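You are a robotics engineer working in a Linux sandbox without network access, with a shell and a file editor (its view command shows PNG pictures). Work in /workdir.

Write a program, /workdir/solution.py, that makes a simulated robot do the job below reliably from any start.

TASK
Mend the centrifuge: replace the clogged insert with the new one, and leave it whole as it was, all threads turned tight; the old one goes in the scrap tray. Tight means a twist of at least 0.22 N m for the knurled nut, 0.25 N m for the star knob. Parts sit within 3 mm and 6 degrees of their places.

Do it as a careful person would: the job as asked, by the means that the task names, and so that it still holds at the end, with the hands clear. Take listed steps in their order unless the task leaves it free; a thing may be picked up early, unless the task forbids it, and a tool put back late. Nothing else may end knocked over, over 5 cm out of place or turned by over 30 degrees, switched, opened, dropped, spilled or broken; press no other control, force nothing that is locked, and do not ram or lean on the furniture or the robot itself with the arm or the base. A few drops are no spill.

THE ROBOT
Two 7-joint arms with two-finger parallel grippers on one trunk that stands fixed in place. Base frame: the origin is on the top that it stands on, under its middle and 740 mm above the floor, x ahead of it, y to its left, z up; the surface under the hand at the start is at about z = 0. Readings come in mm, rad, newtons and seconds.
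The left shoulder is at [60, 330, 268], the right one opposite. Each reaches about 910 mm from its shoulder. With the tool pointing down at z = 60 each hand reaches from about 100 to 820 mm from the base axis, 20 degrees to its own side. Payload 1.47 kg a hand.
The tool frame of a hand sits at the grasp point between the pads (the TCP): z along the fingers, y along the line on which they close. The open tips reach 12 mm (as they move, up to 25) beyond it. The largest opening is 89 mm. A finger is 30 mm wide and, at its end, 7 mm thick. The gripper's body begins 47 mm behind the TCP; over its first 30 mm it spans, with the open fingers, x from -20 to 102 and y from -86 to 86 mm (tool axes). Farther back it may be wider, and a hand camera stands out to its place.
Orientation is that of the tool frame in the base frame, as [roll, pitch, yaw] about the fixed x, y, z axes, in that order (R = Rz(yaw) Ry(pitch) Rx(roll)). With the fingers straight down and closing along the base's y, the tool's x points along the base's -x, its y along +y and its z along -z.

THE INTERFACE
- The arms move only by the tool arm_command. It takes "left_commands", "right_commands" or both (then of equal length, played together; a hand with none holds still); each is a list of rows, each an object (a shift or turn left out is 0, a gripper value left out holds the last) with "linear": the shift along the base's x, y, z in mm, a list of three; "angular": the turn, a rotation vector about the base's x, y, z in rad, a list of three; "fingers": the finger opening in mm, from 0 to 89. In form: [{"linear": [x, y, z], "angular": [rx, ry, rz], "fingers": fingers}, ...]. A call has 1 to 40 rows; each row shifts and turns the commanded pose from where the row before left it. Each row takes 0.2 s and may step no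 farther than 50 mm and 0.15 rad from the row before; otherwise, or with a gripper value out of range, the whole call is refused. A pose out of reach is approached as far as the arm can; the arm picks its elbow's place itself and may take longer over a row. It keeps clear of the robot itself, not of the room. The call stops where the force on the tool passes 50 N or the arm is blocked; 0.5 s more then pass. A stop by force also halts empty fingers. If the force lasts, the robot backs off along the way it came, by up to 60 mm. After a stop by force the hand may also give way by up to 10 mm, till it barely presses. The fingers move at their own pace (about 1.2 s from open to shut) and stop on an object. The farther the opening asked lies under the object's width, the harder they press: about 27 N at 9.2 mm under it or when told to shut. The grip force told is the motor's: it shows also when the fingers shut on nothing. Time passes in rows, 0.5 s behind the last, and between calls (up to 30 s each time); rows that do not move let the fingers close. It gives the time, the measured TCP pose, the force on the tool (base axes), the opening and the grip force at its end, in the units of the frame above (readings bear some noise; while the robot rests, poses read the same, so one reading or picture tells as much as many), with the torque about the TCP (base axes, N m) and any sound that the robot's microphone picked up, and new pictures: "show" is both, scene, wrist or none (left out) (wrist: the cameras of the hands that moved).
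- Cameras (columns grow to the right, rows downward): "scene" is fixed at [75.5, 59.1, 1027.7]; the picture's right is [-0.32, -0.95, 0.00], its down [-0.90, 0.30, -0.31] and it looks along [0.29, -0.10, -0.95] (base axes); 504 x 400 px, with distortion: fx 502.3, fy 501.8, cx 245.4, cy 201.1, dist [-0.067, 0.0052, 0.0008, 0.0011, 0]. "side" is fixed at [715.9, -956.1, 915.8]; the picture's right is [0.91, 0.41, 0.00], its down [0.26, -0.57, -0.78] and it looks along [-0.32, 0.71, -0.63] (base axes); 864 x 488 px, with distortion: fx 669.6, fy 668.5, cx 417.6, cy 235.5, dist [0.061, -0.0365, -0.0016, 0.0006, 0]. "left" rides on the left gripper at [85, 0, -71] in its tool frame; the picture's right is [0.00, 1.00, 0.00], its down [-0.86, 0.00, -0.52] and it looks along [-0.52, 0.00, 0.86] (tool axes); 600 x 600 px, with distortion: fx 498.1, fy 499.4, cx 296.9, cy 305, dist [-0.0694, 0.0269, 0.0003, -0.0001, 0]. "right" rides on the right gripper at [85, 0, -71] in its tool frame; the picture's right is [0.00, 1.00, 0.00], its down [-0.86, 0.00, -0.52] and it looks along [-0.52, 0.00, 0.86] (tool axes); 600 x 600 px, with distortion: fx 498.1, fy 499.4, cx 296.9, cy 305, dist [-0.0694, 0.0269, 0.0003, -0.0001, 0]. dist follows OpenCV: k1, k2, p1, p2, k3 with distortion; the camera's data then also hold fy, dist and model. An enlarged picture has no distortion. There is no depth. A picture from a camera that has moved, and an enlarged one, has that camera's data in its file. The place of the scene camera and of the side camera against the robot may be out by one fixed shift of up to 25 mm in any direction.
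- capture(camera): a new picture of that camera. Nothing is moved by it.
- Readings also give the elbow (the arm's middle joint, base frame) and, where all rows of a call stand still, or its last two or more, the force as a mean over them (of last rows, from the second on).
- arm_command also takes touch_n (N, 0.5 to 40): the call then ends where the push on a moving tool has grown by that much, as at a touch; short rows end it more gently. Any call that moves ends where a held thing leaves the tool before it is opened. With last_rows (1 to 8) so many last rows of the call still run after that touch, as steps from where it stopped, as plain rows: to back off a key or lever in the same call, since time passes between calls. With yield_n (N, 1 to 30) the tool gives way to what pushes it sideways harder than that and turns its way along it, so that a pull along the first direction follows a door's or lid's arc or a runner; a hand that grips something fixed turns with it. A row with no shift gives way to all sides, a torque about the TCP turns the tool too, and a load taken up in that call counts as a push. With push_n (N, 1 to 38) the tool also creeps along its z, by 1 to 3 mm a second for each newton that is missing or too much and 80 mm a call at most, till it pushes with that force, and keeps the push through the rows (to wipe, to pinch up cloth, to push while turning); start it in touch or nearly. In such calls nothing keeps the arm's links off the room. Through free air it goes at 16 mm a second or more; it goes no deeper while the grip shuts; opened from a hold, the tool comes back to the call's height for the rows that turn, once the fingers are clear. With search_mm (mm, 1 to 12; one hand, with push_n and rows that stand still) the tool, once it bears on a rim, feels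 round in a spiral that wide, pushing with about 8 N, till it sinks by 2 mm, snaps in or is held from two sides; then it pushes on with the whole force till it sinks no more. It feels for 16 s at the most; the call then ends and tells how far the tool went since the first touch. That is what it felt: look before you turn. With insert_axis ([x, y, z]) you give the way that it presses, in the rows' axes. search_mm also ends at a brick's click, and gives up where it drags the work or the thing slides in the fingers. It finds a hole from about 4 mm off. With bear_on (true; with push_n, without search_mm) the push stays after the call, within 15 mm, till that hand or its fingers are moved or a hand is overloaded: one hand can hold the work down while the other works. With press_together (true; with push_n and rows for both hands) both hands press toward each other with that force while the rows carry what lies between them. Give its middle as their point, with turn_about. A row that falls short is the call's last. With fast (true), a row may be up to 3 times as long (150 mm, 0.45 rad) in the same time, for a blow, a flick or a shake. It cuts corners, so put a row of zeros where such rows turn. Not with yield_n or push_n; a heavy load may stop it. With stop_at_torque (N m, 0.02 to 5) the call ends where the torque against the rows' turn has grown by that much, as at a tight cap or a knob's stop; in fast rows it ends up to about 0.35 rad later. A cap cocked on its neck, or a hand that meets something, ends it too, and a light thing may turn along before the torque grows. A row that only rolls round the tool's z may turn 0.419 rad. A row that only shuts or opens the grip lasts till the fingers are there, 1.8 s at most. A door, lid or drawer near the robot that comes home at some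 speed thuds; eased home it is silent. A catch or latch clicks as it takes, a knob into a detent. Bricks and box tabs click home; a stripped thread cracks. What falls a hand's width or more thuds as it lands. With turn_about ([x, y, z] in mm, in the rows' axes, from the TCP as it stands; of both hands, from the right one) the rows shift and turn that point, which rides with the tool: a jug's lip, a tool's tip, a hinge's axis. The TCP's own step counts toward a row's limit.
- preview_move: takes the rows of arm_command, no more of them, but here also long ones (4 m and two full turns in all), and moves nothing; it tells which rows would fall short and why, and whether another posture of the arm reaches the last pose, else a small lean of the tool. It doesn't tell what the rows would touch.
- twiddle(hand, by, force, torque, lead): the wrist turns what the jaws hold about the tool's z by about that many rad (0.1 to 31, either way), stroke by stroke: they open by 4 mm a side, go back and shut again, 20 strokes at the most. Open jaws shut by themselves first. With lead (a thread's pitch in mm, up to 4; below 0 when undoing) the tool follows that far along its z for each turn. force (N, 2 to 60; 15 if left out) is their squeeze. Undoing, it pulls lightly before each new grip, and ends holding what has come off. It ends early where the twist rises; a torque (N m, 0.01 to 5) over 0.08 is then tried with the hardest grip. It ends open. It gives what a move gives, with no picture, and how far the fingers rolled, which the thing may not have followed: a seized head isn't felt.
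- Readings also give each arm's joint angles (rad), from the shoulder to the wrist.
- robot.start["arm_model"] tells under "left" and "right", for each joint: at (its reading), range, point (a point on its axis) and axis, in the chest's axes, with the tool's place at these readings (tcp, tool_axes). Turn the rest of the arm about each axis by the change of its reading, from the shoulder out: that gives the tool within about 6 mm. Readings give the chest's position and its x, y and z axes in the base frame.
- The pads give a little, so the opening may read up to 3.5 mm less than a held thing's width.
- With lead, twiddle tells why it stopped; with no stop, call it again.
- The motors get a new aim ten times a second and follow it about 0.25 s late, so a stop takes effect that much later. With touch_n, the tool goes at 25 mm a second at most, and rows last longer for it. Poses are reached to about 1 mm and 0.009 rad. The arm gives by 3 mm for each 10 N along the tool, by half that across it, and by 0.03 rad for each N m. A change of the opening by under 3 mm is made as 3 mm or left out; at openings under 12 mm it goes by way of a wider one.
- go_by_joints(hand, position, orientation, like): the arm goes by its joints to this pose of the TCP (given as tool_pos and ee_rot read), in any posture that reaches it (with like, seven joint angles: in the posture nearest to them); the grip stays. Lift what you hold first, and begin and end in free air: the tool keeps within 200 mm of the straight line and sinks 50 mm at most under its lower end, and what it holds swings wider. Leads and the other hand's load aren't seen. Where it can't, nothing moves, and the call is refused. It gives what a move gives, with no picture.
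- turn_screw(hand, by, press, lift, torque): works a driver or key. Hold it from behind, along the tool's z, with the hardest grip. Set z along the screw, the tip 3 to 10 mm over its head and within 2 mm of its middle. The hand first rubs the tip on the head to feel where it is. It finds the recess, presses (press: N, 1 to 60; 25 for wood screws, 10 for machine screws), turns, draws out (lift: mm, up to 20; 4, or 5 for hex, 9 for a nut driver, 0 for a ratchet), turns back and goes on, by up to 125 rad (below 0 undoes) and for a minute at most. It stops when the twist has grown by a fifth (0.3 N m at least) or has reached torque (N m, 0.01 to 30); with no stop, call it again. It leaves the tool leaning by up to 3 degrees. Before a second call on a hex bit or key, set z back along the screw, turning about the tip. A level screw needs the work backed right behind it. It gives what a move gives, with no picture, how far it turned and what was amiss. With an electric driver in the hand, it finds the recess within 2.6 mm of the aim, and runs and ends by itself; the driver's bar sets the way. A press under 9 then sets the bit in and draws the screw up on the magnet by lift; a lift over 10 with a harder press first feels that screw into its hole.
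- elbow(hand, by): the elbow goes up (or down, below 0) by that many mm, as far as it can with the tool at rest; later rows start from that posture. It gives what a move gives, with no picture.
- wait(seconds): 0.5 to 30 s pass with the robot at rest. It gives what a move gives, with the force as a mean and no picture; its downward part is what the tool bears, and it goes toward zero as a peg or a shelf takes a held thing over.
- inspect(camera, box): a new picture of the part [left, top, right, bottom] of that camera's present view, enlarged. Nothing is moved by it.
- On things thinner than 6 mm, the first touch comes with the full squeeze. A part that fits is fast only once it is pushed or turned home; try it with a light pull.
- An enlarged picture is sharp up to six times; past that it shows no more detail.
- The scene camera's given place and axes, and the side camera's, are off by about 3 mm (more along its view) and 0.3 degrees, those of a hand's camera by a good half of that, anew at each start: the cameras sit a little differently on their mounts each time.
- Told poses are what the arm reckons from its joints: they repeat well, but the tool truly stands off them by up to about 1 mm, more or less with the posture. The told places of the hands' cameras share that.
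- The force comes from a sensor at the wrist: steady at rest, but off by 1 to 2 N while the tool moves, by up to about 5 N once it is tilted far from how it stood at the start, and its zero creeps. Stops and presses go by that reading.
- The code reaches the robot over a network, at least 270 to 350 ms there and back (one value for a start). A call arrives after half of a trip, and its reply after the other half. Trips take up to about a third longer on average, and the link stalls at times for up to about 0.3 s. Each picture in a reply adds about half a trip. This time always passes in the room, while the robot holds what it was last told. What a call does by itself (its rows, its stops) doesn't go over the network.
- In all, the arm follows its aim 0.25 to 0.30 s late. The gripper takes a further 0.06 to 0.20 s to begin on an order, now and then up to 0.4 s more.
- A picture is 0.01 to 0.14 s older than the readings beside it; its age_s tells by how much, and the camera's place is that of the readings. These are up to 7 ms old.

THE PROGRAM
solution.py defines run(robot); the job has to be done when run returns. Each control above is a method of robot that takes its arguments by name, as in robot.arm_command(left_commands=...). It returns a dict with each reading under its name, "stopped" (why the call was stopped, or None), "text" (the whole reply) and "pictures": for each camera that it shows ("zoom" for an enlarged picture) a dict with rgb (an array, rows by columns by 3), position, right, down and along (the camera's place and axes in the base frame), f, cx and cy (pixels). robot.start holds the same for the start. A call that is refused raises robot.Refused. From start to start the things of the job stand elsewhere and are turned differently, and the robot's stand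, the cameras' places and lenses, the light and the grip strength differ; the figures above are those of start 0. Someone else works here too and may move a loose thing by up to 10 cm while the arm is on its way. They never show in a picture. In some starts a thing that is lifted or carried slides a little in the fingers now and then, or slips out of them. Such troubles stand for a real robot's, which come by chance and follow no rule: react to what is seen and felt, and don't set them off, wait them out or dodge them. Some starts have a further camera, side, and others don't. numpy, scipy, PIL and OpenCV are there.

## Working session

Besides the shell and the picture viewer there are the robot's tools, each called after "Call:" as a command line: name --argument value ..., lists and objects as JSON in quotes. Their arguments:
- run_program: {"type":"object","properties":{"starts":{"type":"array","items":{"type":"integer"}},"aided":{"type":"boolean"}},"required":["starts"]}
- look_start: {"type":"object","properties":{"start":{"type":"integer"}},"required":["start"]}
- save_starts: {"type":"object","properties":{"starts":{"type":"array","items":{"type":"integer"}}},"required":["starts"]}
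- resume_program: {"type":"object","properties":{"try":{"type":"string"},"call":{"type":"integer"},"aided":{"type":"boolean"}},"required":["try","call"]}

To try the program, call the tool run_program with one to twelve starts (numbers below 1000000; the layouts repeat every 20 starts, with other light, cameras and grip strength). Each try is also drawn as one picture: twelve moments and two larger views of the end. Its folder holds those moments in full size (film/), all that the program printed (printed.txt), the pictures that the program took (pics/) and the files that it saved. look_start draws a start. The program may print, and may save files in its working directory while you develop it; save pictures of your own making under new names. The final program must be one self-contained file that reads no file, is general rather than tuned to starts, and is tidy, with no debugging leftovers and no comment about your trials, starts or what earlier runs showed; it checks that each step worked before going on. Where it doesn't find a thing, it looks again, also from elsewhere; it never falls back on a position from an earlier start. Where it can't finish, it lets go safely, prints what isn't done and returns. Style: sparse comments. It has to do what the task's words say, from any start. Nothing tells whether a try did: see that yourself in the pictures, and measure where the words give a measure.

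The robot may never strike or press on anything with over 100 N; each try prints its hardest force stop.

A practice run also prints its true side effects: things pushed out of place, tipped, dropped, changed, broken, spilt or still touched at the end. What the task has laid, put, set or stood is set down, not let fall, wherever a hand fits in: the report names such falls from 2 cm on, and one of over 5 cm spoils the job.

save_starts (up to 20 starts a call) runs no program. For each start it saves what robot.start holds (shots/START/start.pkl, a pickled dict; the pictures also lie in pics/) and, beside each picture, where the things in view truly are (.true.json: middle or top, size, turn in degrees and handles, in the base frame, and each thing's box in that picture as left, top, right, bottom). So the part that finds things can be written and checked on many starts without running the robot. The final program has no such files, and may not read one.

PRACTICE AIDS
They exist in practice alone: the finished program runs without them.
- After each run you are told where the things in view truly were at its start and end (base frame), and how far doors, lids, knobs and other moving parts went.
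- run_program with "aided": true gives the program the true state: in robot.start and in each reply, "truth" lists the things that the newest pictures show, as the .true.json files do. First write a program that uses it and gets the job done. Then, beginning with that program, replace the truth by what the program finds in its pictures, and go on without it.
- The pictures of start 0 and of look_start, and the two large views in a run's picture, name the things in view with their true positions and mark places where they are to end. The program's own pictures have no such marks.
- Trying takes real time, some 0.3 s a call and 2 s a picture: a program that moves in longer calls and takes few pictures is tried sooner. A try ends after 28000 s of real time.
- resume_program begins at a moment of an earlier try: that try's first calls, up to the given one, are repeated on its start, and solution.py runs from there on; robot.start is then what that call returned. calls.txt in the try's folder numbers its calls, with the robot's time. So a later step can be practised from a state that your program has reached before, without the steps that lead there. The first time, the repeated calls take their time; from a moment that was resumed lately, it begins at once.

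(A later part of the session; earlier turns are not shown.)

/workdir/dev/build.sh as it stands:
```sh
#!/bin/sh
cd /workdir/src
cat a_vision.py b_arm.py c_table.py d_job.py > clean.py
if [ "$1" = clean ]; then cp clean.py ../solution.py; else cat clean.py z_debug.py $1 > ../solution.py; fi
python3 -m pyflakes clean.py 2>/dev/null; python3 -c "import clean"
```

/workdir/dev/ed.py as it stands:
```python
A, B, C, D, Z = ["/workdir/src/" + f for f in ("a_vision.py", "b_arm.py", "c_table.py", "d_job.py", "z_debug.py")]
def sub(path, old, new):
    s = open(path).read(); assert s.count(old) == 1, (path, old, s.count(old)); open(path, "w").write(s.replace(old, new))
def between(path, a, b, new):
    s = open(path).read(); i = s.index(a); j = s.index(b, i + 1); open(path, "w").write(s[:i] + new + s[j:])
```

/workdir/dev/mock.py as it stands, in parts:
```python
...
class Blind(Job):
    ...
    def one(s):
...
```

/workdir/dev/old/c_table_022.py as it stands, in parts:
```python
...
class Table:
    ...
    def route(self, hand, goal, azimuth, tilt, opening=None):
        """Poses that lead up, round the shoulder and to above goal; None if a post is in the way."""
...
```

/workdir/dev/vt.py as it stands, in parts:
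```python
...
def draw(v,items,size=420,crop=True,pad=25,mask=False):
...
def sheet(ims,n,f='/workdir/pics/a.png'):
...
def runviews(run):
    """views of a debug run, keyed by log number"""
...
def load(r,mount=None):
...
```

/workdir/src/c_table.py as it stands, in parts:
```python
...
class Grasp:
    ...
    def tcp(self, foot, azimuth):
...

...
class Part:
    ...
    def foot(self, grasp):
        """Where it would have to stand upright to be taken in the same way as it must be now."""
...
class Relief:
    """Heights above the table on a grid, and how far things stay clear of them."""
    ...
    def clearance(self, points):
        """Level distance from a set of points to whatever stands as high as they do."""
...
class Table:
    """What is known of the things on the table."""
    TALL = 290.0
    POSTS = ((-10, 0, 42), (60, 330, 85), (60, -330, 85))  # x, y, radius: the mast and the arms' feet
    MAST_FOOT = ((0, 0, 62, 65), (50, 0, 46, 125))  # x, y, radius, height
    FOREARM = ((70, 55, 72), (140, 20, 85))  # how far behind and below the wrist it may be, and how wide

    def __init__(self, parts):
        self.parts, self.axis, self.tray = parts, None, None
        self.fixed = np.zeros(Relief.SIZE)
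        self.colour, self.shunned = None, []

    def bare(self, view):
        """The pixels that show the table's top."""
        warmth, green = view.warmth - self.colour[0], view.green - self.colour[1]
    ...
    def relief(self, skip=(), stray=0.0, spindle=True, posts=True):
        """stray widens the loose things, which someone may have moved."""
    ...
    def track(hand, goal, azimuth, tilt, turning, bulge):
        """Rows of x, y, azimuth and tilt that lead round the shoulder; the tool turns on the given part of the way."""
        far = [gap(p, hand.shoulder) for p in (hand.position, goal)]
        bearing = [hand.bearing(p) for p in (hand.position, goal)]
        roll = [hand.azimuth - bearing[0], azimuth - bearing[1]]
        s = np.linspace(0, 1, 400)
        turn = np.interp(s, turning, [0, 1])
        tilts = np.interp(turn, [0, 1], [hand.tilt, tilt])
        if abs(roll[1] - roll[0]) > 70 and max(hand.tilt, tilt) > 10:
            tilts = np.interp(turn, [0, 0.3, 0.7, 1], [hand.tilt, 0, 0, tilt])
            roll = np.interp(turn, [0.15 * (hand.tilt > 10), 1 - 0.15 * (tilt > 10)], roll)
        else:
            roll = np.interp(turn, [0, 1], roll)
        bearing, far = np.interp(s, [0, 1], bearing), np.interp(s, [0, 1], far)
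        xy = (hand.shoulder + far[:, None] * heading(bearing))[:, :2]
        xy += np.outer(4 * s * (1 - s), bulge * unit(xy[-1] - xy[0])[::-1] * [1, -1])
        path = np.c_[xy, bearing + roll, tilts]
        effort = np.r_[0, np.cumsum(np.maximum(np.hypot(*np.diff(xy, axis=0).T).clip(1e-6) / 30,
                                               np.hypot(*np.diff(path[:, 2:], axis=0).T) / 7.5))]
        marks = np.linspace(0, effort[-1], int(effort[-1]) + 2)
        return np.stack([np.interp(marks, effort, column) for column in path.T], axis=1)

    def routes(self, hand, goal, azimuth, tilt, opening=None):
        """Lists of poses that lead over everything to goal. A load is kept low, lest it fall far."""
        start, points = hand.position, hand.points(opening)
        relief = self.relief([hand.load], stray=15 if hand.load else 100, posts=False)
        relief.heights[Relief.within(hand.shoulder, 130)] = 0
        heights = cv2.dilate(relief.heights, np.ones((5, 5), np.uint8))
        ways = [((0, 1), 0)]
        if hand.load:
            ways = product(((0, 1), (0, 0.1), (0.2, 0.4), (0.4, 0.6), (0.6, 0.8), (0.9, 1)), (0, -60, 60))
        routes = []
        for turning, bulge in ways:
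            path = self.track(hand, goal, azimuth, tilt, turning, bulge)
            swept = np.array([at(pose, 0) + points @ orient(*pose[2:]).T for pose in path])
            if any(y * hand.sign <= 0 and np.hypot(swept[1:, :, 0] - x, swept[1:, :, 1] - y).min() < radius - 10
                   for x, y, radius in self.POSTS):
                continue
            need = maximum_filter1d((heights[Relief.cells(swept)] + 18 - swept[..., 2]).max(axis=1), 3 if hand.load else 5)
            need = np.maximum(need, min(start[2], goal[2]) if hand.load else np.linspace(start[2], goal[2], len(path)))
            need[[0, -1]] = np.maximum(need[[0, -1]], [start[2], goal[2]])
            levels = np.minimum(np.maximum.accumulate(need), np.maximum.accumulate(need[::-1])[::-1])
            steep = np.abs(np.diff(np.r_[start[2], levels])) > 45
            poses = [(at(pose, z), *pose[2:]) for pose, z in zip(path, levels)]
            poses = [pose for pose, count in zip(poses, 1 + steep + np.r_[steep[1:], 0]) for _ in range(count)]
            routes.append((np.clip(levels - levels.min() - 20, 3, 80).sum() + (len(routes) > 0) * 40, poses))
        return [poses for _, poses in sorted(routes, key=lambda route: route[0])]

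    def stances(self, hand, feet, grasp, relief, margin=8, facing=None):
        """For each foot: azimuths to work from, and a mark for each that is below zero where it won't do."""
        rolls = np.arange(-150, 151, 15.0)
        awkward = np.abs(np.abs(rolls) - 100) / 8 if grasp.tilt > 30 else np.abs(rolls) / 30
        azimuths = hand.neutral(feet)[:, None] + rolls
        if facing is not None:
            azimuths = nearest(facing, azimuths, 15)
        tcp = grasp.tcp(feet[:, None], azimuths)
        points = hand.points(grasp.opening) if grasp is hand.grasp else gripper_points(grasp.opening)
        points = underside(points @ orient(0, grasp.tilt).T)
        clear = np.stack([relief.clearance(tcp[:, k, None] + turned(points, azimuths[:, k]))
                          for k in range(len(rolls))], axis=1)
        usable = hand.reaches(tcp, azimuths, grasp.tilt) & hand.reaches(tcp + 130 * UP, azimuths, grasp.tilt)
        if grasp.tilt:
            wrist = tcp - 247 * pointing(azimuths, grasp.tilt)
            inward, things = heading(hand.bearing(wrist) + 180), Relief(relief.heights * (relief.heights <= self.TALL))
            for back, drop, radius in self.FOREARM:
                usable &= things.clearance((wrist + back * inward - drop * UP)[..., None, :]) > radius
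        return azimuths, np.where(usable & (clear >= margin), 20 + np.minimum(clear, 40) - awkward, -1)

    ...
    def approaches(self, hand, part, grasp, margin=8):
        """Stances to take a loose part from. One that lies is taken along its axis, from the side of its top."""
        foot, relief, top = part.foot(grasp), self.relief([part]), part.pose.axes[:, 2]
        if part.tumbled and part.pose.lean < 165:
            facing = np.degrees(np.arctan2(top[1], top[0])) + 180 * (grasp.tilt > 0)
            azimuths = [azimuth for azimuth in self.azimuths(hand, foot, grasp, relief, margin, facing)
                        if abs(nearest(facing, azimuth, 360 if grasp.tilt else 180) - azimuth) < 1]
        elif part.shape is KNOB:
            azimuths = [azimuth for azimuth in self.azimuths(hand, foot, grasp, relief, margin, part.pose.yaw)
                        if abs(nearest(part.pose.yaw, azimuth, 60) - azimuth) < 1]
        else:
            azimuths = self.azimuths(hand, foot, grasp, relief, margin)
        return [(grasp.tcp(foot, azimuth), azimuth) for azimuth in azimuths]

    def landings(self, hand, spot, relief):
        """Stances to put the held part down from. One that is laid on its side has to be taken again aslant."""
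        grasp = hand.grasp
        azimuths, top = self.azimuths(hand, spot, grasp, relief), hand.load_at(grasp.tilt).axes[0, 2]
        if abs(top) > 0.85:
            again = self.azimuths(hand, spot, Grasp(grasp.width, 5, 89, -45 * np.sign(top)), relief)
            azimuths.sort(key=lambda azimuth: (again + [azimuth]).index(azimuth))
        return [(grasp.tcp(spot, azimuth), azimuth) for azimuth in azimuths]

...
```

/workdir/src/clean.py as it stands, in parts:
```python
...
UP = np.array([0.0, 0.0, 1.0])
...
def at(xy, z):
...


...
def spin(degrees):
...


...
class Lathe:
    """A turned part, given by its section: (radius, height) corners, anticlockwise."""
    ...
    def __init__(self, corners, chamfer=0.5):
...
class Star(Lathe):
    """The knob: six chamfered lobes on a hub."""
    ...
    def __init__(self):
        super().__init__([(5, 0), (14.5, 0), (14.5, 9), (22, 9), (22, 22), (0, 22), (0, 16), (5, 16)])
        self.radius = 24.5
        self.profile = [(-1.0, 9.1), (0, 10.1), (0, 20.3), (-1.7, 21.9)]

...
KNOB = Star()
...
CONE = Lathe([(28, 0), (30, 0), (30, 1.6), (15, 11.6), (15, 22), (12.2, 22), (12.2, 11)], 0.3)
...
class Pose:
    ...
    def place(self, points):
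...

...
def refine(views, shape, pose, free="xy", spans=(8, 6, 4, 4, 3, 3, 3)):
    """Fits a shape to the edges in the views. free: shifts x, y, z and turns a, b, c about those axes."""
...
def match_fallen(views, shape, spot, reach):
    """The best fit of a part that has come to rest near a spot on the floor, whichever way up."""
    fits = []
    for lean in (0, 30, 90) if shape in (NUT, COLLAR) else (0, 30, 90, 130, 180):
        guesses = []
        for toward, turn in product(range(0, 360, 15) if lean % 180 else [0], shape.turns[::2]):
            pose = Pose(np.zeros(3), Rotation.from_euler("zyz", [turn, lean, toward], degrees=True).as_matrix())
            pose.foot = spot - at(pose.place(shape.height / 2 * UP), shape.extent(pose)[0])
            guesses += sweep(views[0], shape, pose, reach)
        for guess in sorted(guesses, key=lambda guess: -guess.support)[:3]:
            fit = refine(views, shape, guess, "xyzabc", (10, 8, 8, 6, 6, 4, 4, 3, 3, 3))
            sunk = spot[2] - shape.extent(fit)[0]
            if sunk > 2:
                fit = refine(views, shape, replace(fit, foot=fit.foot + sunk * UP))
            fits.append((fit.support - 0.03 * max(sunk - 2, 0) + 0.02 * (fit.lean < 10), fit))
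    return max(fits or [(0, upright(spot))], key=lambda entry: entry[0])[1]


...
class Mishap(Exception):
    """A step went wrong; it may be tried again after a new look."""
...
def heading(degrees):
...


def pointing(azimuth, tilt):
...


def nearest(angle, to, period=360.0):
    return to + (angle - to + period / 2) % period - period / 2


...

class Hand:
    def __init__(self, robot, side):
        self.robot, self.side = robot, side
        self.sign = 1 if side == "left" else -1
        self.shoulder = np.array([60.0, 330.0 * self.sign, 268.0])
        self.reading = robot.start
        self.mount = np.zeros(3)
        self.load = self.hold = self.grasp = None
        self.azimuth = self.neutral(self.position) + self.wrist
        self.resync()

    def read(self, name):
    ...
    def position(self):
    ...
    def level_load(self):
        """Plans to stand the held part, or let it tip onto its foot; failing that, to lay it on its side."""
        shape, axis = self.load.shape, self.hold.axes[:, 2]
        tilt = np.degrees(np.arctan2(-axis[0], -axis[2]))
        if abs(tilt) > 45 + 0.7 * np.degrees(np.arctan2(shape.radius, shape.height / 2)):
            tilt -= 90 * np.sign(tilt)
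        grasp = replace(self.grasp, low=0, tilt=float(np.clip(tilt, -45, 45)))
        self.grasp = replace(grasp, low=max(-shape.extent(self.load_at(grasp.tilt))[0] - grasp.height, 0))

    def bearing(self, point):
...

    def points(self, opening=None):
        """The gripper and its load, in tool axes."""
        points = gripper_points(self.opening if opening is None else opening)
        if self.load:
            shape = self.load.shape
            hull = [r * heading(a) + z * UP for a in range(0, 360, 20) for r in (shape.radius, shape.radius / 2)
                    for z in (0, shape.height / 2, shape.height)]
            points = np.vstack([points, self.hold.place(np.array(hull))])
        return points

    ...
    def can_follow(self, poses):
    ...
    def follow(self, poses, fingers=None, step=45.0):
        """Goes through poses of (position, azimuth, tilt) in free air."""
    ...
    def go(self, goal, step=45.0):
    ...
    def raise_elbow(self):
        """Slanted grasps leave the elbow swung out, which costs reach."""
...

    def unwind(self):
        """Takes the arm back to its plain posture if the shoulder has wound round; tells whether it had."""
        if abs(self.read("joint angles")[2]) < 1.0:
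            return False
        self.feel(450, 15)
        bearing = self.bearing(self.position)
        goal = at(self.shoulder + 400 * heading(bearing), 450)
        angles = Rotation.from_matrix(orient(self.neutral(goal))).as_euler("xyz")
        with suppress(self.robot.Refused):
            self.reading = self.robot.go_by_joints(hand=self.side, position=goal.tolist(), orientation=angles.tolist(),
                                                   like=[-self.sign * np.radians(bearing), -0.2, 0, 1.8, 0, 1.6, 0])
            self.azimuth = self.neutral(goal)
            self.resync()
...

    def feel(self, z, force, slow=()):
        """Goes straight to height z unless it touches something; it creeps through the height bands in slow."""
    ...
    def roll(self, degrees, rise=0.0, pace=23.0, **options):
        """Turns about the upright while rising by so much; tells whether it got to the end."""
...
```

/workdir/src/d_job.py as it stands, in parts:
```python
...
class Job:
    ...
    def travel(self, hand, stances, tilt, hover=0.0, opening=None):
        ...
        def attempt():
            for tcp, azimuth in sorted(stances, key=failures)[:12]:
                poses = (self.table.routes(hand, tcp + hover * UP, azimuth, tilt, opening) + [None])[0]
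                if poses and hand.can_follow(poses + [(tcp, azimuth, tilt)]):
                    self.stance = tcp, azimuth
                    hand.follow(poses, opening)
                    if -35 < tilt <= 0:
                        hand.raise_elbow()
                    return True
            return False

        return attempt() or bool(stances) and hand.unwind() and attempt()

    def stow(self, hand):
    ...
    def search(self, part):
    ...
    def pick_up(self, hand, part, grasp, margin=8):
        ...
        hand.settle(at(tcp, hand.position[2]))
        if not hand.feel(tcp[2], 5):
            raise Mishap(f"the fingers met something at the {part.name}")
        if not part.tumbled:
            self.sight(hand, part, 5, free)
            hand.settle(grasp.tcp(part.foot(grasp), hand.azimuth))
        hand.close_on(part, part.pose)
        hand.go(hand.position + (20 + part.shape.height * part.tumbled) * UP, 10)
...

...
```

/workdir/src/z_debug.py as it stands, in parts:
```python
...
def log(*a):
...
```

```bash
cd /workdir/dev && cat > /tmp/e1.py <<'EOF'
from ed import *
# forearm as a method of the hand
sub(B, '''    def points(self, opening=None):''', '''    def forearm(self, tcp, azimuth, tilt):
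        """Middles and radii of two discs that hold the forearm's underside when the tool is slanted."""
        wrist = tcp - 247 * pointing(azimuth, tilt)
        inward = heading(self.bearing(wrist) + 180)
        return [(wrist + back * inward - drop * UP, radius) for back, drop, radius in ((70, 55, 72), (140, 20, 85))]

    def points(self, opening=None):''')
sub(C, '''    FOREARM = ((70, 55, 72), (140, 20, 85))  # how far behind and below the wrist it may be, and how wide
''', '')
sub(C, '''            wrist = tcp - 247 * pointing(azimuths, grasp.tilt)
            inward, things = heading(hand.bearing(wrist) + 180), Relief(relief.heights * (relief.heights <= self.TALL))
            for back, drop, radius in self.FOREARM:
                usable &= things.clearance((wrist + back * inward - drop * UP)[..., None, :]) > radius
''', '''            things = Relief(relief.heights * (relief.heights <= self.TALL))
            for middle, radius in hand.forearm(tcp, azimuths, grasp.tilt):
                usable &= things.clearance(middle[..., None, :]) > radius
''')
sub(C, '''                continue
            need = maximum''', '''                continue
            if slanted(hand.tilt) or slanted(tilt):
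                for middle, radius in hand.forearm(path[:, :3] * [1, 1, 0], path[:, 2], path[:, 3:]):
                    disc = [r * heading(a) for r in (radius - 10, radius / 2) for a in range(0, 360, 20)]
                    swept = np.hstack([swept, middle[:, None] + disc + 10 * UP])
            need = maximum''')
sub(B, '''def nearest(angle, to, period=360.0):''', '''def slanted(tilt):
    """Tells whether a tilt leaves the wrist only some of its azimuths."""
    return not -35 < tilt <= 10


def nearest(angle, to, period=360.0):''')
sub(C, '''        if abs(roll[1] - roll[0]) > 70 and max(hand.tilt, tilt) > 10:''', '''        if abs(roll[1] - roll[0]) > 70 and (slanted(hand.tilt) or slanted(tilt)):''')
sub(C, '''[0.15 * (hand.tilt > 10), 1 - 0.15 * (tilt > 10)]''', '''[0.15 * slanted(hand.tilt), 1 - 0.15 * slanted(tilt)]''')
sub(C, '''/ 8 if grasp.tilt > 30 else''', '''/ 8 if abs(grasp.tilt) > 30 else''')
# unwinding
sub(B, '''    def unwind(self):
        """Takes the arm back to its plain posture if the shoulder has wound round; tells whether it had."""
        if abs(self.read("joint angles")[2]) < 1.0:''', '''    def unwind(self, limit):
        """Takes the arm back to its plain posture if it has wound round beyond the limit; tells whether it had."""
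        if np.abs(self.read("joint angles")[[2, 4]]).max() < limit:''')
sub(D, '''                poses = (self.table.routes(hand, tcp + hover * UP, azimuth, tilt, opening) + [None])[0]
                if poses and hand.can_follow(poses + [(tcp, azimuth, tilt)]):
                    self.stance = tcp, azimuth
                    hand.follow(poses, opening)
                    if -35 < tilt <= 0:
                        hand.raise_elbow()
                    return True
            return False

        return attempt() or bool(stances) and hand.unwind() and attempt()
''', '''                for poses in self.table.routes(hand, tcp + hover * UP, azimuth, tilt, opening):
                    if hand.can_follow(poses + [(tcp, azimuth, tilt)]):
                        self.stance = tcp, azimuth
                        hand.follow(poses, opening)
                        if not slanted(tilt):
                            hand.raise_elbow()
                        return True
            return False

        hand.unwind(1.8)
        return attempt() or bool(stances) and hand.unwind(1.0) and attempt()
''')
sub(C, '''        """Lists of poses that lead over everything to goal. A load is kept low, lest it fall far."""''',
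       '''        """Lists of poses that lead over everything to goal: the one that keeps a load lowest, and the plain one."""''')
sub(C, '''        return [poses for _, poses in sorted(routes, key=lambda route: route[0])]
''', '''        best = min(range(len(routes)), key=lambda k: routes[k][0], default=0)
        return [routes[k][1] for k in sorted({0, best}, reverse=True) if routes]
''')
# righting
sub(B, '''        if abs(tilt) > 45 + 0.7 * np.degrees(np.arctan2(shape.radius, shape.height / 2)):
            tilt -= 90 * np.sign(tilt)
        grasp = replace(self.grasp, low=0, tilt=float(np.clip(tilt, -45, 45)))
''', '''        if abs(tilt - np.clip(tilt, *self.TILTS)) > 0.7 * np.degrees(np.arctan2(shape.radius, shape.height / 2)):
            tilt -= (125 if shape is CONE else 90) * np.sign(tilt)
        grasp = replace(self.grasp, low=0, tilt=float(np.clip(tilt, *self.TILTS)))
''')
sub(B, '''class Hand:
''', '''class Hand:
    TILTS = -58, 45

''')
sub(C, '''        if abs(top) > 0.85:''', '''        if abs(top) > 0.78:''')
sub(C, '''np.arctan2(top[1], top[0])) + 180 * (grasp.tilt > 0)
            azimuths = [azimuth for azimuth in self.azimuths(hand, foot, grasp, relief, margin, facing)
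                        if abs(nearest(facing, azimuth, 360 if grasp.tilt else 180) - azimuth) < 1]
''', '''np.arctan2(top[1], top[0])) + 180 * (grasp.tilt >= 0)
            azimuths = [azimuth for side in ((0,) if grasp.tilt else (0, 180))
                        for azimuth in self.azimuths(hand, foot, grasp, relief, margin, facing)
                        if abs(nearest(facing + side, azimuth) - azimuth) < 1]
''')
sub(D, '''        if not hand.feel(tcp[2], 5):
            raise Mishap(f"the fingers met something at the {part.name}")
        if not part.tumbled:
''', '''        if not hand.feel(tcp[2], 5):
            if not part.tumbled or hand.position[2] > tcp[2] + 15:
                raise Mishap(f"the fingers met something at the {part.name}")
            hand.go(hand.position + 3 * UP)
        if not part.tumbled:
''')
EOF
python3 /tmp/e1.py && ./build.sh && time python3 mock.py; grep -n "fallen\|examine" /workdir/runs/022_start1/log.txt | head -20;  grep -n "fallen\|examine" /workdir/runs/022_start6/log.txt | head -20
```

```text
108:220 #95    fallen 2 [451.0, -122.0, 0.0] P([451.62, -122.79, 0.84] y-16 l3 s0.78) truth [([451.0, -122.0, 11.0], 180)]
109:220 #95 < examine star knob [451.4, -121.7, 11.0] = P([451.62, -122.79, 0.0] y-16 l0 s0.00)
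147:266 #123    fallen 2 [618.0, -123.0, 0.0] P([617.4, -123.04, -0.39] y-0 l0 s0.94) truth [([617.0, -123.0, 71.0], 0)]
148:266 #123 < examine outer cover [617.7, -122.5, 70.5] = P([617.4, -123.04, 0.0] y-0 l0 s0.00)
188:319 #153    fallen 1 [236.0, -272.0, 0.0] P([241.8, -276.98, 13.29] y178 l83 s0.70) truth [([239.0, -275.0, 15.0], 90)]
189:319 #153    fallen 1 [452.0, -175.0, 0.0] P([452.1, -195.5, 13.21] y-91 l91 s0.32) truth []
190:319 #153    fallen 1 [390.0, -178.0, 0.0] P([406.45, -195.07, 14.05] y-89 l91 s0.38) truth []
191:319 #153    fallen 1 [418.0, -141.0, 0.0] P([436.74, -124.32, -1.2] y0 l3 s0.12) truth [([451.0, -122.0, 11.0], 180)]
198:331 #161    fallen 2 [236.0, -276.0, 0.0] P([245.03, -274.93, 13.82] y-167 l88 s0.66) truth [([239.0, -275.0, 15.0], 90)]
199:331 #161 < examine thrust collar [235.8, -276.4, 14.1] = P([245.03, -274.93, 13.82] y-167 l88 s0.66)
308:512 #246    fallen 2 [150.0, 206.0, 0.0] P([149.49, 205.66, 0.22] y-120 l3 s0.99) truth [([150.0, 205.0, 7.0], 180)]
309:512 #246 < examine knurled nut [149.6, 205.7, 6.5] = P([149.49, 205.66, 0.0] y-120 l0 s0.00)
340:537 #265    fallen 2 [149.0, 205.0, 0.0] P([149.56, 205.68, 1.34] y-135 l3 s0.99) truth [([150.0, 205.0, 7.0], 180)]
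341:537 #265 < examine knurled nut [149.3, 205.0, 6.5] = P([149.56, 205.68, 0.0] y-135 l0 s0.00)
381:591 #295    fallen 1 [435.0, -169.0, 0.0] P([469.62, -141.92, 38.27] y-0 l90 s0.31) truth []
386:602 #300    fallen 1 [613.0, -300.0, 0.0] P([640.4, -279.8, 37.74] y32 l91 s0.68) truth [([602.0, -298.0, 36.0], 90)]
387:602 #300    fallen 1 [647.0, -183.0, 0.0] P([586.87, -157.0, 35.85] y171 l90 s0.16) truth []
388:602 #300    fallen 1 [351.0, -189.0, 0.0] P([326.11, -226.08, 36.5] y-57 l90 s0.42) truth []
395:617 #308    fallen 2 [603.0, -299.0, 0.0] P([640.6, -280.16, 37.06] y29 l91 s0.80) truth [([602.0, -298.0, 36.0], 90)]
396:617 #308 < examine rotor cover [603.0, -299.0, 36.9] = P([640.6, -280.16, 37.06] y29 l91 s0.80)
109:213 #96    fallen 2 [408.0, 38.0, 0.0] P([407.34, 38.86, 22.6] y-154 l178 s0.77) truth [([407.0, 38.0, 11.0], 180)]
110:213 #96 < examine star knob [407.6, 38.0, 11.0] = P([407.34, 38.86, 22.6] y-154 l178 s0.77)
138:245 #117    fallen 2 [408.0, 39.0, 0.0] P([407.02, 39.1, 22.51] y-154 l179 s0.76) truth [([407.0, 38.0, 11.0], 180)]
139:245 #117 < examine star knob [408.0, 39.2, 11.0] = P([407.02, 39.1, 22.51] y-154 l179 s0.76)
166:276 #137    fallen 2 [408.0, 39.0, 0.0] P([406.87, 38.8, 22.57] y-153 l178 s0.73) truth [([407.0, 38.0, 11.0], 180)]
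167:276 #137 < examine star knob [407.7, 39.0, 11.0] = P([406.87, 38.8, 22.57] y-153 l178 s0.73)
193:305 #156    fallen 2 [407.0, 39.0, 0.0] P([404.37, 37.86, 23.93] y151 l173 s0.63) truth [([407.0, 38.0, 11.0], 180)]
194:305 #156 < examine star knob [407.4, 39.0, 11.0] = P([404.37, 37.86, 23.93] y151 l173 s0.63)
222:340 #177    fallen 2 [409.0, 38.0, 0.0] P([406.97, 38.42, 22.42] y-154 l179 s0.76) truth [([407.0, 38.0, 11.0], 180)]
223:340 #177 < examine star knob [408.8, 38.3, 11.0] = P([406.97, 38.42, 22.42] y-154 l179 s0.76)
249:369 #196    fallen 2 [409.0, 38.0, 0.0] P([405.64, 38.83, 0.09] y26 l0 s0.78) truth [([407.0, 38.0, 11.0], 180)]
250:369 #196 < examine star knob [409.2, 38.3, 11.0] = P([405.64, 38.83, 0.0] y26 l0 s0.00)
278:405 #217    fallen 2 [409.0, 38.0, 0.0] P([406.26, 39.63, -0.01] y27 l4 s0.76) truth [([407.0, 38.0, 11.0], 180)]
279:405 #217 < examine star knob [408.9, 37.9, 11.0] = P([406.26, 39.63, 0.0] y27 l0 s0.00)
307:440 #238    fallen 2 [410.0, 37.0, 0.0] P([406.9, 38.46, 22.73] y-154 l178 s0.73) truth [([407.0, 38.0, 11.0], 180)]
308:440 #238 < examine star knob [409.8, 36.8, 11.0] = P([406.9, 38.46, 22.73] y-154 l178 s0.73)
335:473 #258    fallen 2 [410.0, 37.0, 0.0] P([406.99, 38.85, 22.35] y-153 l179 s0.78) truth [([407.0, 38.0, 11.0], 180)]
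336:473 #258 < examine star knob [409.9, 36.6, 11.0] = P([406.99, 38.85, 22.35] y-153 l179 s0.78)
386:535 #292    fallen 1 [338.0, -70.0, 0.0] P([410.7, -96.84, 46.52] y172 l90 s0.54) truth [([346.0, -70.0, 48.0], 90)]
393:548 #300    fallen 2 [346.0, -69.0, 0.0] P([411.81, -96.81, 48.53] y164 l90 s0.91) truth [([346.0, -70.0, 48.0], 90)]Traceback (most recent call last):
  File "/tmp/e1.py", line 1, in <module>
    from ed import *
ModuleNotFoundError: No module named 'ed'
```

```bash
cd /workdir/dev && PYTHONPATH=/workdir/dev python3 /tmp/e1.py && ./build.sh && time python3 mock.py; cat vt.py; cat show.py; python3 show.py 022_start1:94,90 022_start6:195,191
```

```text
take off  star knob       2.3 | 1.6 1.9 1.9 2.0 1.5 1.9 2.1 2.9 3.0 2.2 1.9 2.1 1.9 2.0 1.5 2.7 1.9 7.1 1.6 1.6
take off  outer cover     2.0 | 1.9 1.9 1.9 1.9 1.9 1.9 2.5 1.9 1.9 1.9 1.9 1.9 2.3 2.1 2.7 1.9 1.9 2.4 2.2 1.9
take off  thrust collar   1.8 | 1.7 1.9 1.8 2.2 1.9 1.9 1.8 1.8 1.8 1.7 1.9 1.8 1.7 1.7 1.8 1.7 1.9 1.7 1.7 1.7
take off  knurled nut     2.7 | 3.9 1.8 1.7 1.7 1.7 2.9 1.8 1.7 2.9 1.7 1.7 4.5 3.0 1.8 1.7 1.7 10.4 2.0 2.9 2.9
take off  rotor cover     2.1 | 3.1 1.5 1.3 1.5 1.4 1.5 5.8 1.3 2.7 3.7 1.3 1.4 1.3 2.3 1.5 2.9 2.9 1.5 1.9 1.4
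take off  separator cone  2.2 | 1.7 1.9 1.4 4.6 2.1 1.4 1.6 1.1 1.1 1.6 1.7 1.8 1.3 2.2 5.1 2.2 2.1 1.7 5.6 1.7
scrap     clogged insert  2.0 | 3.8 1.3 1.2 1.2 1.4 3.6 1.3 1.3 1.4 3.0 2.8 1.3 3.4 1.3 1.9 1.4 1.4 1.8 3.6 1.4
fit       new insert      3.0 | 1.3 1.4 1.3 5.5 2.5 1.3 1.1 4.5 2.1 1.8 1.7 9.3 2.9 1.8 1.6 1.6 1.7 8.4 6.2 1.6
fit       separator cone  2.2 | 2.3 1.8 1.4 4.4 1.7 1.4 1.6 1.1 1.1 1.1 1.7 1.8 1.3 1.7 5.1 2.1 1.7 1.8 7.7 1.7
fit       rotor cover     2.2 | 3.1 4.6 1.3 1.5 1.4 1.5 3.4 1.3 2.7 3.8 1.3 1.4 1.3 2.3 2.1 2.9 2.8 2.3 2.0 1.4
fit       knurled nut     2.0 | 3.3 1.7 1.9 1.5 1.8 1.8 2.1 1.9 2.2 1.7 1.7 3.7 2.0 1.7 1.8 1.7 2.8 1.8 1.7 1.7
fit       thrust collar   1.8 | 1.7 1.9 1.9 2.2 1.9 1.9 1.7 1.8 1.7 1.5 1.9 1.8 1.7 1.7 1.8 1.5 1.9 1.7 1.7 1.7
fit       outer cover     2.0 | 1.9 1.9 1.9 1.9 1.9 1.9 2.6 1.9 1.9 1.9 1.9 1.9 2.4 2.2 2.9 1.8 1.9 1.9 2.3 1.9
fit       star knob       1.9 | 2.0 2.0 2.0 2.4 1.6 2.0 1.8 1.6 1.6 2.0 1.5 2.0 1.7 1.6 1.7 1.6 2.0 4.2 1.6 1.6
sum 30.3 time 476 cpu 5 [0, 1, 2, 3, 4, 5, 6, 7, 8, 9, 10, 11, 12, 13, 14, 15, 16, 17, 18, 19]
import sys,json,glob,numpy as np,cv2
sys.path.insert(0,'/workdir/src')
from clean import *
from PIL import Image
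# camera axes in tool frame
def view(f,opening=89,mount=None):
    if not f.startswith('/'): f='/workdir/runs/'+f
    d=json.load(open(f[:-4]+'.json')); d['rgb']=np.array(Image.open(f).convert('RGB'))
    A=np.array([d['right'],d['down'],d['along']])
    c,s=0.8565,0.5162
    B=np.array([[0,1,0],[-c,0,-s],[-s,0,c]])
    tool=A.T@B; u,_,v=np.linalg.svd(tool); tool=u@v
    tcp=np.array(d['position'])-tool@np.array([85,0,-71.])
    v=View(d,tcp,tool,opening,np.zeros(3) if mount is None else mount); v.name=f.replace('/workdir/runs/','').replace('/pics','')
    return v
def draw(v,items,size=420,crop=True,pad=25,mask=False):
    im=np.uint8(255*(v.rgb/255)**0.7)
    if mask: im[v.covered]=im[v.covered]*0.6+np.array([80,0,0])
    px=[v.project(v.edges_of(s,p,5)[0]) for s,p in items]
    if crop and px:
        a=np.clip(np.vstack(px),0,600); c=(a.min(0)+a.max(0))/2; h=(a.max(0)-a.min(0)).max()/2+pad
    else: c=np.array([300,300.]); h=300
    k=size/2/h; M=np.array([[-k,0,size/2+k*c[0]],[0,-k,size/2+k*c[1]]])
    out=cv2.warpAffine(im,M,(size,size),flags=cv2.INTER_CUBIC)
    for a in px:
        for q in a@M[:,:2].T+M[:,2]: cv2.circle(out,tuple(np.int32(q*16)),14,(0,255,0),-1,cv2.LINE_AA,4)
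    cv2.putText(out,v.name[-26:],(2,12),0,0.4,(255,255,0))
    return out
def sheet(ims,n,f='/workdir/pics/a.png'):
    ims=list(ims)
    while len(ims)%n: ims.append(np.zeros_like(ims[0]))
    Image.fromarray(np.vstack([np.hstack(ims[i:i+n]) for i in range(0,len(ims),n)])).save(f)
import pickle,os
def runviews(run):
    """views of a debug run, keyed by log number"""
    d=pickle.load(open(f'/workdir/runs/{run}/dump.pkl','rb'))
    files=[f for f in sorted(glob.glob(f'/workdir/runs/{run}/pics/*.png'),key=lambda f:int(os.path.basename(f).split('_')[0])) if not os.path.basename(f).startswith('000')]
    out={}
    k=0
    for r in d['views']:
        while k<len(files):
            j=json.load(open(files[k][:-4]+'.json')); k+=1
            if np.abs(np.array(j['position'])-r['told']).max()<0.06: break
        else: break
        r['file']=files[k-1]; r['json']=j; out[r['n']]=r
    return d,out
def load(r,mount=None):
    j=dict(r['json']); j['rgb']=np.array(Image.open(r['file']).convert('RGB'))
    v=View(j,r['tcp'],r['tool'],r['opening'],r['mount'] if mount is None else mount); v.name=r['file'].replace('/workdir/runs/','').replace('/pics','')[:-10]+'#%d'%r['n']; v.rec=r
    return v
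import sys; sys.path.insert(0,'/workdir/dev')
from vt import *
ims=[]
for a in sys.argv[1:]:
    run,ns=a.split(':'); d,V=runviews(run)
    for n in ns.split(','):
        n=min(V,key=lambda k:abs(k-int(n))); v=load(V[n])
        fits=[(globals()[f[2]],Pose(f[5],f[6])) for f in V[n]['fits']]
        ims.append(draw(v,fits,size=450,crop=False))
sheet(ims,min(3,len(ims)))
real	0m52.146s
user	1m31.230s
sys	0m2.706s
```

```bash
cd /workdir/dev && cat > t24.py <<'EOF'
from vt import *
ims=[]
def flipped(p): return Pose(p.place(22*UP), p.axes*[1,-1,-1])
for run,ns,spot in (('022_start1',(95,),(451,-122)),('022_start6',(96,196,217),(407,38))):
    d,V=runviews(run); keys=sorted(V)
    for n in ns:
        k=keys.index(min(keys,key=lambda k:abs(k-n))); vs=[load(V[keys[k-1]]),load(V[keys[k]])]
        p=match_fallen(vs,KNOB,at(spot,0),15)
        q=refine(vs,KNOB,flipped(p),'xyzabc')
        print(run,n,p.foot.round(1),round(p.lean),round(p.support,3),'| other',q.foot.round(1),round(q.lean),round(q.support,3))
        ims+= [draw(vs[0],[(KNOB,p)],300),draw(vs[0],[(KNOB,q)],300)]
        im=draw(vs[0],[(KNOB,p)],300); 
sheet(ims,4)
EOF
python3 t24.py
```

```text
022_start1 95 [ 450.4 -120.9   22.8] 174 0.668 | other [ 451.4 -122.8   -6.5] 3 0.822
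022_start6 96 [407.3  38.9  22.6] 178 0.772 | other [407.2  39.6 -12.2] 4 0.888
022_start6 196 [4.052e+02 3.880e+01 4.000e-01] 2 0.779 | other [406.7  38.8  17.6] 178 0.774
022_start6 217 [405.6  39.3   1.7] 2 0.736 | other [405.1  38.6  19.5] 172 0.702
```

View /workdir/pics/a.png

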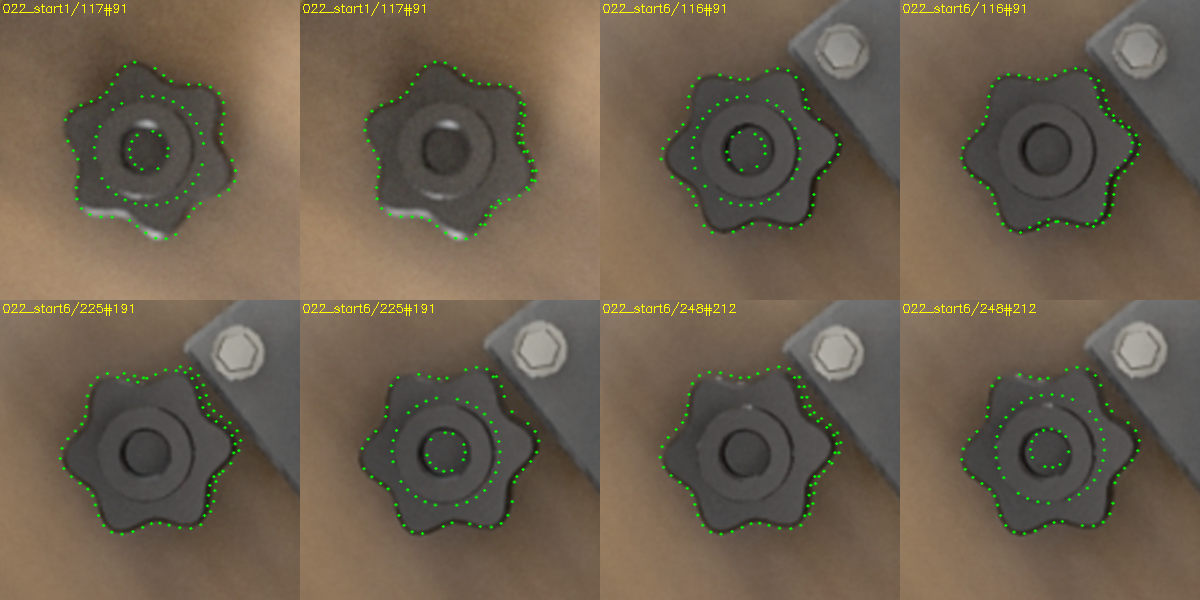

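```bash
cd /workdir/dev && grep -h "examine star knob" /workdir/runs/022_start*/log.txt | head -0; for f in /workdir/runs/022_start*/log.txt; do grep -B1 "examine star knob" $f | grep fallen | head -2 | sed "s|^|$(basename $(dirname $f)) |"; done; cat > t25.py <<'EOF'
from vt import *
import clean
sets=[]
for run,ns,spot in (('022_start1',(95,),(451,-122)),('022_start6',(96,196),(407,38))):
    d,V=runviews(run); keys=sorted(V)
    for n in ns:
        k=keys.index(min(keys,key=lambda k:abs(k-n))); vs=[load(V[keys[k-1]]),load(V[keys[k]])]
        p=match_fallen(vs,KNOB,at(spot,0),15)
        sets.append((vs,Pose(at(p.place(11*UP),22),spin(p.yaw)*[1,-1,-1])))
def star(hub,bore,lo):
    s=Star(); Lathe.__init__(s,[(bore,0),(hub,0),(hub,lo),(22,lo),(22,22),(0,22),(0,16),(bore,16)]); s.radius=24.5
    s.profile=[(-1.7,lo+0.1),(0,lo+1.7),(0,20.3),(-1.7,21.9)]; return s
for hub,bore,lo in [(14.5,5,9)]+list(product((12.5,13,13.5),(6,6.5),(8,9,10))):
    s=star(hub,bore,lo); out=[refine(vs,s,p,'xyzc') for vs,p in sets]
    print(hub,bore,lo,[round(o.support,2) for o in out],[round(o.foot[2],1) for o in out])
EOF
python3 t25.py
```

```text
022_start0 226 #105    fallen 2 [125.0, -170.0, 0.0] P([124.73, -170.18, 24.3] y-144 l173 s0.74) truth [([123.0, -173.0, 11.0], 180)]
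022_start0 254 #123    fallen 2 [124.0, -171.0, 0.0] P([124.37, -170.29, 24.23] y-143 l174 s0.76) truth [([123.0, -173.0, 11.0], 180)]
022_start1 220 #95    fallen 2 [451.0, -122.0, 0.0] P([451.62, -122.79, 0.84] y-16 l3 s0.78) truth [([451.0, -122.0, 11.0], 180)]
022_start10 216 #98    fallen 2 [334.0, -102.0, 0.0] P([333.27, -102.09, 22.94] y154 l177 s0.78) truth [([333.0, -103.0, 11.0], 180)]
022_start12 238 #111    fallen 2 [345.0, -483.0, 0.0] P([344.77, -484.3, 23.36] y175 l176 s0.63) truth [([344.0, -486.0, 11.0], 180)]
022_start2 210 #91    fallen 2 [387.0, -216.0, 0.0] P([384.82, -218.66, 23.96] y-133 l175 s0.68) truth [([382.0, -223.0, 11.0], 180)]
022_start2 547 #267    fallen 2 [485.0, 14.0, 0.0] P([484.25, 12.73, 0.06] y-131 l3 s0.87) truth [([482.0, 11.0, 11.0], 0)]
022_start3 222 #101    fallen 2 [467.0, -24.0, 0.0] P([467.16, -26.2, -0.08] y-8 l4 s0.85) truth [([466.0, -26.0, 11.0], 0)]
022_start4 214 #99    fallen 2 [142.0, -45.0, 0.0] P([140.07, -45.88, 1.0] y-20 l4 s0.88) truth [([140.0, -48.0, 11.0], 0)]
022_start5 262 #114    fallen 2 [660.0, -38.0, 0.0] P([653.59, -29.73, 22.61] y-144 l90 s0.72) truth [([658.0, -41.0, 21.0], 90)]
022_start6 213 #96    fallen 2 [408.0, 38.0, 0.0] P([407.34, 38.86, 22.6] y-154 l178 s0.77) truth [([407.0, 38.0, 11.0], 180)]
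022_start6 245 #117    fallen 2 [408.0, 39.0, 0.0] P([407.02, 39.1, 22.51] y-154 l179 s0.76) truth [([407.0, 38.0, 11.0], 180)]
022_start7 221 #104    fallen 2 [399.0, -84.0, 0.0] P([399.95, -82.7, 24.06] y-142 l174 s0.70) truth [([399.0, -82.0, 14.0], 171)]
022_start7 283 #138    fallen 2 [343.0, -254.0, 0.0] P([343.02, -253.08, 22.83] y-156 l178 s0.75) truth [([343.0, -253.0, 11.0], 180)]
022_start8 231 #105    fallen 2 [376.0, -265.0, 0.0] P([376.58, -266.23, 1.6] y-26 l4 s0.83) truth [([376.0, -266.0, 11.0], 0)]
022_start8 758 #372    fallen 2 [390.0, -321.0, 0.0] P([391.1, -319.53, 0.98] y6 l4 s0.82) truth []
022_start9 224 #102    fallen 2 [419.0, -197.0, 0.0] P([418.78, -198.46, -0.2] y116 l3 s0.82) truth [([419.0, -198.0, 11.0], 0)]
14.5 5 9 [0.69, 0.79, 0.77] [np.float64(21.3), np.float64(17.8), np.float64(18.7)]
12.5 6 8 [0.77, 0.87, 0.84] [np.float64(23.0), np.float64(17.9), np.float64(19.5)]
12.5 6 9 [0.77, 0.87, 0.84] [np.float64(23.4), np.float64(18.6), np.float64(20.5)]
12.5 6 10 [0.77, 0.87, 0.85] [np.float64(23.6), np.float64(19.5), np.float64(21.1)]
12.5 6.5 8 [0.78, 0.87, 0.85] [np.float64(22.2), np.float64(17.9), np.float64(19.5)]
12.5 6.5 9 [0.78, 0.88, 0.85] [np.float64(22.5), np.float64(18.6), np.float64(20.1)]
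12.5 6.5 10 [0.78, 0.87, 0.85] [np.float64(21.6), np.float64(19.1), np.float64(20.7)]
13 6 8 [0.76, 0.85, 0.83] [np.float64(22.8), np.float64(16.9), np.float64(18.7)]
13 6 9 [0.77, 0.85, 0.84] [np.float64(23.0), np.float64(17.6), np.float64(19.4)]
13 6 10 [0.78, 0.85, 0.84] [np.float64(23.3), np.float64(18.2), np.float64(20.0)]
13 6.5 8 [0.76, 0.86, 0.84] [np.float64(22.7), np.float64(17.0), np.float64(18.8)]
13 6.5 9 [0.77, 0.86, 0.84] [np.float64(22.3), np.float64(17.7), np.float64(19.5)]
13 6.5 10 [0.77, 0.86, 0.84] [np.float64(21.2), np.float64(18.3), np.float64(19.9)]
13.5 6 8 [0.73, 0.84, 0.82] [np.float64(22.1), np.float64(15.9), np.float64(17.1)]
13.5 6 9 [0.74, 0.84, 0.82] [np.float64(22.5), np.float64(17.1), np.float64(17.9)]
13.5 6 10 [0.75, 0.84, 0.82] [np.float64(22.7), np.float64(18.0), np.float64(18.0)]
13.5 6.5 8 [0.74, 0.85, 0.83] [np.float64(22.1), np.float64(16.3), np.float64(17.8)]
13.5 6.5 9 [0.75, 0.84, 0.83] [np.float64(21.6), np.float64(17.2), np.float64(18.6)]
13.5 6.5 10 [0.76, 0.84, 0.83] [np.float64(20.8), np.float64(18.3), np.float64(19.4)]
```

```bash
cd /workdir/dev && cat > /tmp/e2.py <<'EOF'
from ed import *
sub(A,'[(5, 0), (14.5, 0), (14.5, 9), (22, 9), (22, 22), (0, 22), (0, 16), (5, 16)]','[(6.5, 0), (12.5, 0), (12.5, 9), (22, 9), (22, 22), (0, 22), (0, 16), (6.5, 16)]')
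sub(A,'''            fits.append((fit.support - 0.03 * max(sunk - 2, 0) + 0.02 * (fit.lean < 10), fit))
''','''            hub = shape is KNOB and fit.lean > 165  # its outline alone would pass for an upright knob's
            fits.append((fit.support - 0.03 * max(sunk - 2, 0) + 0.02 * (fit.lean < 10) + 0.1 * hub, fit))
''')
EOF
PYTHONPATH=. python3 /tmp/e2.py && ./build.sh && cat > t26.py <<'EOF'
from vt import *
import re
for f in sorted(glob.glob('/workdir/runs/022_start*/log.txt')):
    run=f.split('/')[-2]; L=open(f).read().split('\n'); d,V=runviews(run); keys=sorted(V); c=0
    for i,l in enumerate(L):
        if 'examine star knob' in l and 'fallen 2' in L[i-1] and c<3:
            c+=1; n=int(l.split()[1][1:]); spot=eval(re.search(r'fallen 2 (\[.*?\])',L[i-1]).group(1))
            k=keys.index(min(keys,key=lambda k:abs(k-n))); vs=[load(V[keys[k-1]]),load(V[keys[k]])]
            p=match_fallen(vs,KNOB,np.array(spot),15)
            print(run,n,p.foot.round(1),round(p.lean),round(p.support,2),L[i-1].split('truth')[1])
# regression: sights of the upright knob
for run in ('019_start27','019_start28','019_start31','021_start43'):
    d,V=runviews(run)
    for n,r in V.items():
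        for f in r['fits']:
            if f[2]=='KNOB' and f[1]=='sight':
                p=refine([load(r)],KNOB,Pose(f[5],f[6]),'xyc'); print(run,n,f[0],(p.foot-f[5]).round(2),round(f[7],2),round(p.support,2))
EOF
python3 t26.py
```

```text
022_start0 105 [ 123.8 -172.6   21.5] 178 0.81  [([123.0, -173.0, 11.0], 180)]
022_start0 123 [ 123.9 -172.3   22.5] 178 0.83  [([123.0, -173.0, 11.0], 180)]
022_start0 141 [ 124.1 -172.    22.7] 178 0.82  [([123.0, -173.0, 11.0], 180)]
022_start1 95 [ 451.5 -122.4   22.8] 178 0.78  [([451.0, -122.0, 11.0], 180)]
022_start10 98 [ 333.9 -102.5   21. ] 179 0.87  [([333.0, -103.0, 11.0], 180)]
022_start12 111 [ 344.2 -485.8   20.7] 178 0.75  [([344.0, -486.0, 11.0], 180)]
022_start2 91 [ 385.5 -220.3   22.3] 179 0.8  [([382.0, -223.0, 11.0], 180)]
022_start2 267 [4.842e+02 1.270e+01 1.000e-01] 3 0.87  [([482.0, 11.0, 11.0], 0)]
022_start3 101 [ 4.672e+02 -2.620e+01 -1.000e-01] 4 0.85  [([466.0, -26.0, 11.0], 0)]
022_start4 99 [140.1 -45.9   0.8] 4 0.88  [([140.0, -48.0, 11.0], 0)]
022_start5 114 [653.1 -30.   23.1] 90 0.78  [([658.0, -41.0, 21.0], 90)]
022_start6 96 [407.1  39.1  22.4] 179 0.87  [([407.0, 38.0, 11.0], 180)]
022_start6 117 [406.8  39.2  22.5] 179 0.85  [([407.0, 38.0, 11.0], 180)]
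022_start6 137 [406.7  38.9  22.4] 179 0.85  [([407.0, 38.0, 11.0], 180)]
022_start7 104 [401.  -82.4  23.5] 170 0.78  [([399.0, -82.0, 14.0], 171)]
022_start7 138 [ 343.6 -253.7   20.7] 179 0.83  [([343.0, -253.0, 11.0], 180)]
022_start8 105 [ 376.7 -266.3    1.6] 4 0.83  [([376.0, -266.0, 11.0], 0)]
022_start8 372 [ 391.3 -319.7    0.7] 3 0.84  []
022_start9 102 [ 4.188e+02 -1.983e+02 -2.000e-01] 3 0.82  [([419.0, -198.0, 11.0], 0)]Traceback (most recent call last):
  File "/workdir/dev/t26.py", line 13, in <module>
    d,V=runviews(run)
        ~~~~~~~~^^^^^
  File "/workdir/dev/vt.py", line 36, in runviews
    d=pickle.load(open(f'/workdir/runs/{run}/dump.pkl','rb'))
                  ~~~~^^^^^^^^^^^^^^^^^^^^^^^^^^^^^^^^^^^^^^
FileNotFoundError: [Errno 2] No such file or directory: '/workdir/runs/019_start27/dump.pkl'
```

```bash
cd /workdir/dev && ls ../runs | tr '\n' ' '; cat > t27.py <<'EOF'
from vt import *
for f in sorted(glob.glob('/workdir/runs/019*/dump.pkl'))[:4]:
    run=f.split('/')[-2]
    d,V=runviews(run)
    for n,r in V.items():
        for f in r['fits']:
            if f[2]=='KNOB' and f[1]=='sight':
                p=refine([load(r)],KNOB,Pose(f[5],f[6]),'xyc'); print(run,n,f[0],(p.foot-f[5]).round(2),round(f[7],2),round(p.support,2))
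EOF
python3 t27.py; df -h /workdir | tail -1
```

```text
002_start0 003_start0 004_start0 005_start0 006_start0 007_start0 008_start0 009_start0 010_start0 011_start1 011_start12 011_start13 011_start15 011_start17 011_start2 011_start3 011_start7 011_start8 011_start9 012_start0 012_start12 012_start3 012_start4 013_start0 013_start1 013_start10 013_start2 013_start3 013_start4 013_start5 013_start6 014_start1 014_start3 015_start0 015_start1 015_start2 015_start3 016_start27 016_start28 016_start29 016_start31 016_start32 016_start33 016_start34 016_start35 016_start36 016_start37 016_start38 016_start39 017_start10 018_start0 019_start40 019_start41 019_start42 019_start43 019_start44 019_start45 019_start46 019_start51 019_start54 019_start56 019_start57 019_start58 020_start0 020_start1 020_start12 020_start15 020_start17 020_start5 020_start7 020_start8 021_start41 021_start43 021_start56 022_start0 022_start1 022_start10 022_start12 022_start2 022_start3 022_start4 022_start5 022_start6 022_start7 022_start8 022_start9 019_start40 36 take_off [-0.  0.  0.] 0.76 0.76
019_start40 91 set_down [-0.   -0.01  0.  ] 0.56 0.55
019_start40 414 target [-0.  0.  0.] 0.7 0.7
019_start40 416 target [ 0.   -0.01  0.  ] 0.56 0.55
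019_start40 483 install [-0.52 -0.18  0.  ] 0.81 0.73
019_start41 38 take_off [-0. -0.  0.] 0.76 0.76
019_start41 84 set_down [0. 0. 0.] 0.71 0.71
019_start41 399 target [-0. -0.  0.] 0.76 0.76
019_start41 401 target [0. 0. 0.] 0.69 0.69
019_start41 472 install [ 0.15 -0.48  0.  ] 0.78 0.74
019_start42 37 take_off [ 0.01 -0.    0.  ] 0.74 0.74
019_start42 448 target [0. 0. 0.] 0.75 0.74
019_start42 451 target [-0.15  0.36  0.  ] 0.7 0.67
019_start42 524 install [-0.02 -0.03  0.  ] 0.71 0.71
019_start43 35 take_off [-0. -0.  0.] 0.69 0.69
019_start43 91 set_down [0.03 0.42 0.  ] 0.63 0.63
/dev/vda        252G  4.2G   77G   6% /
```

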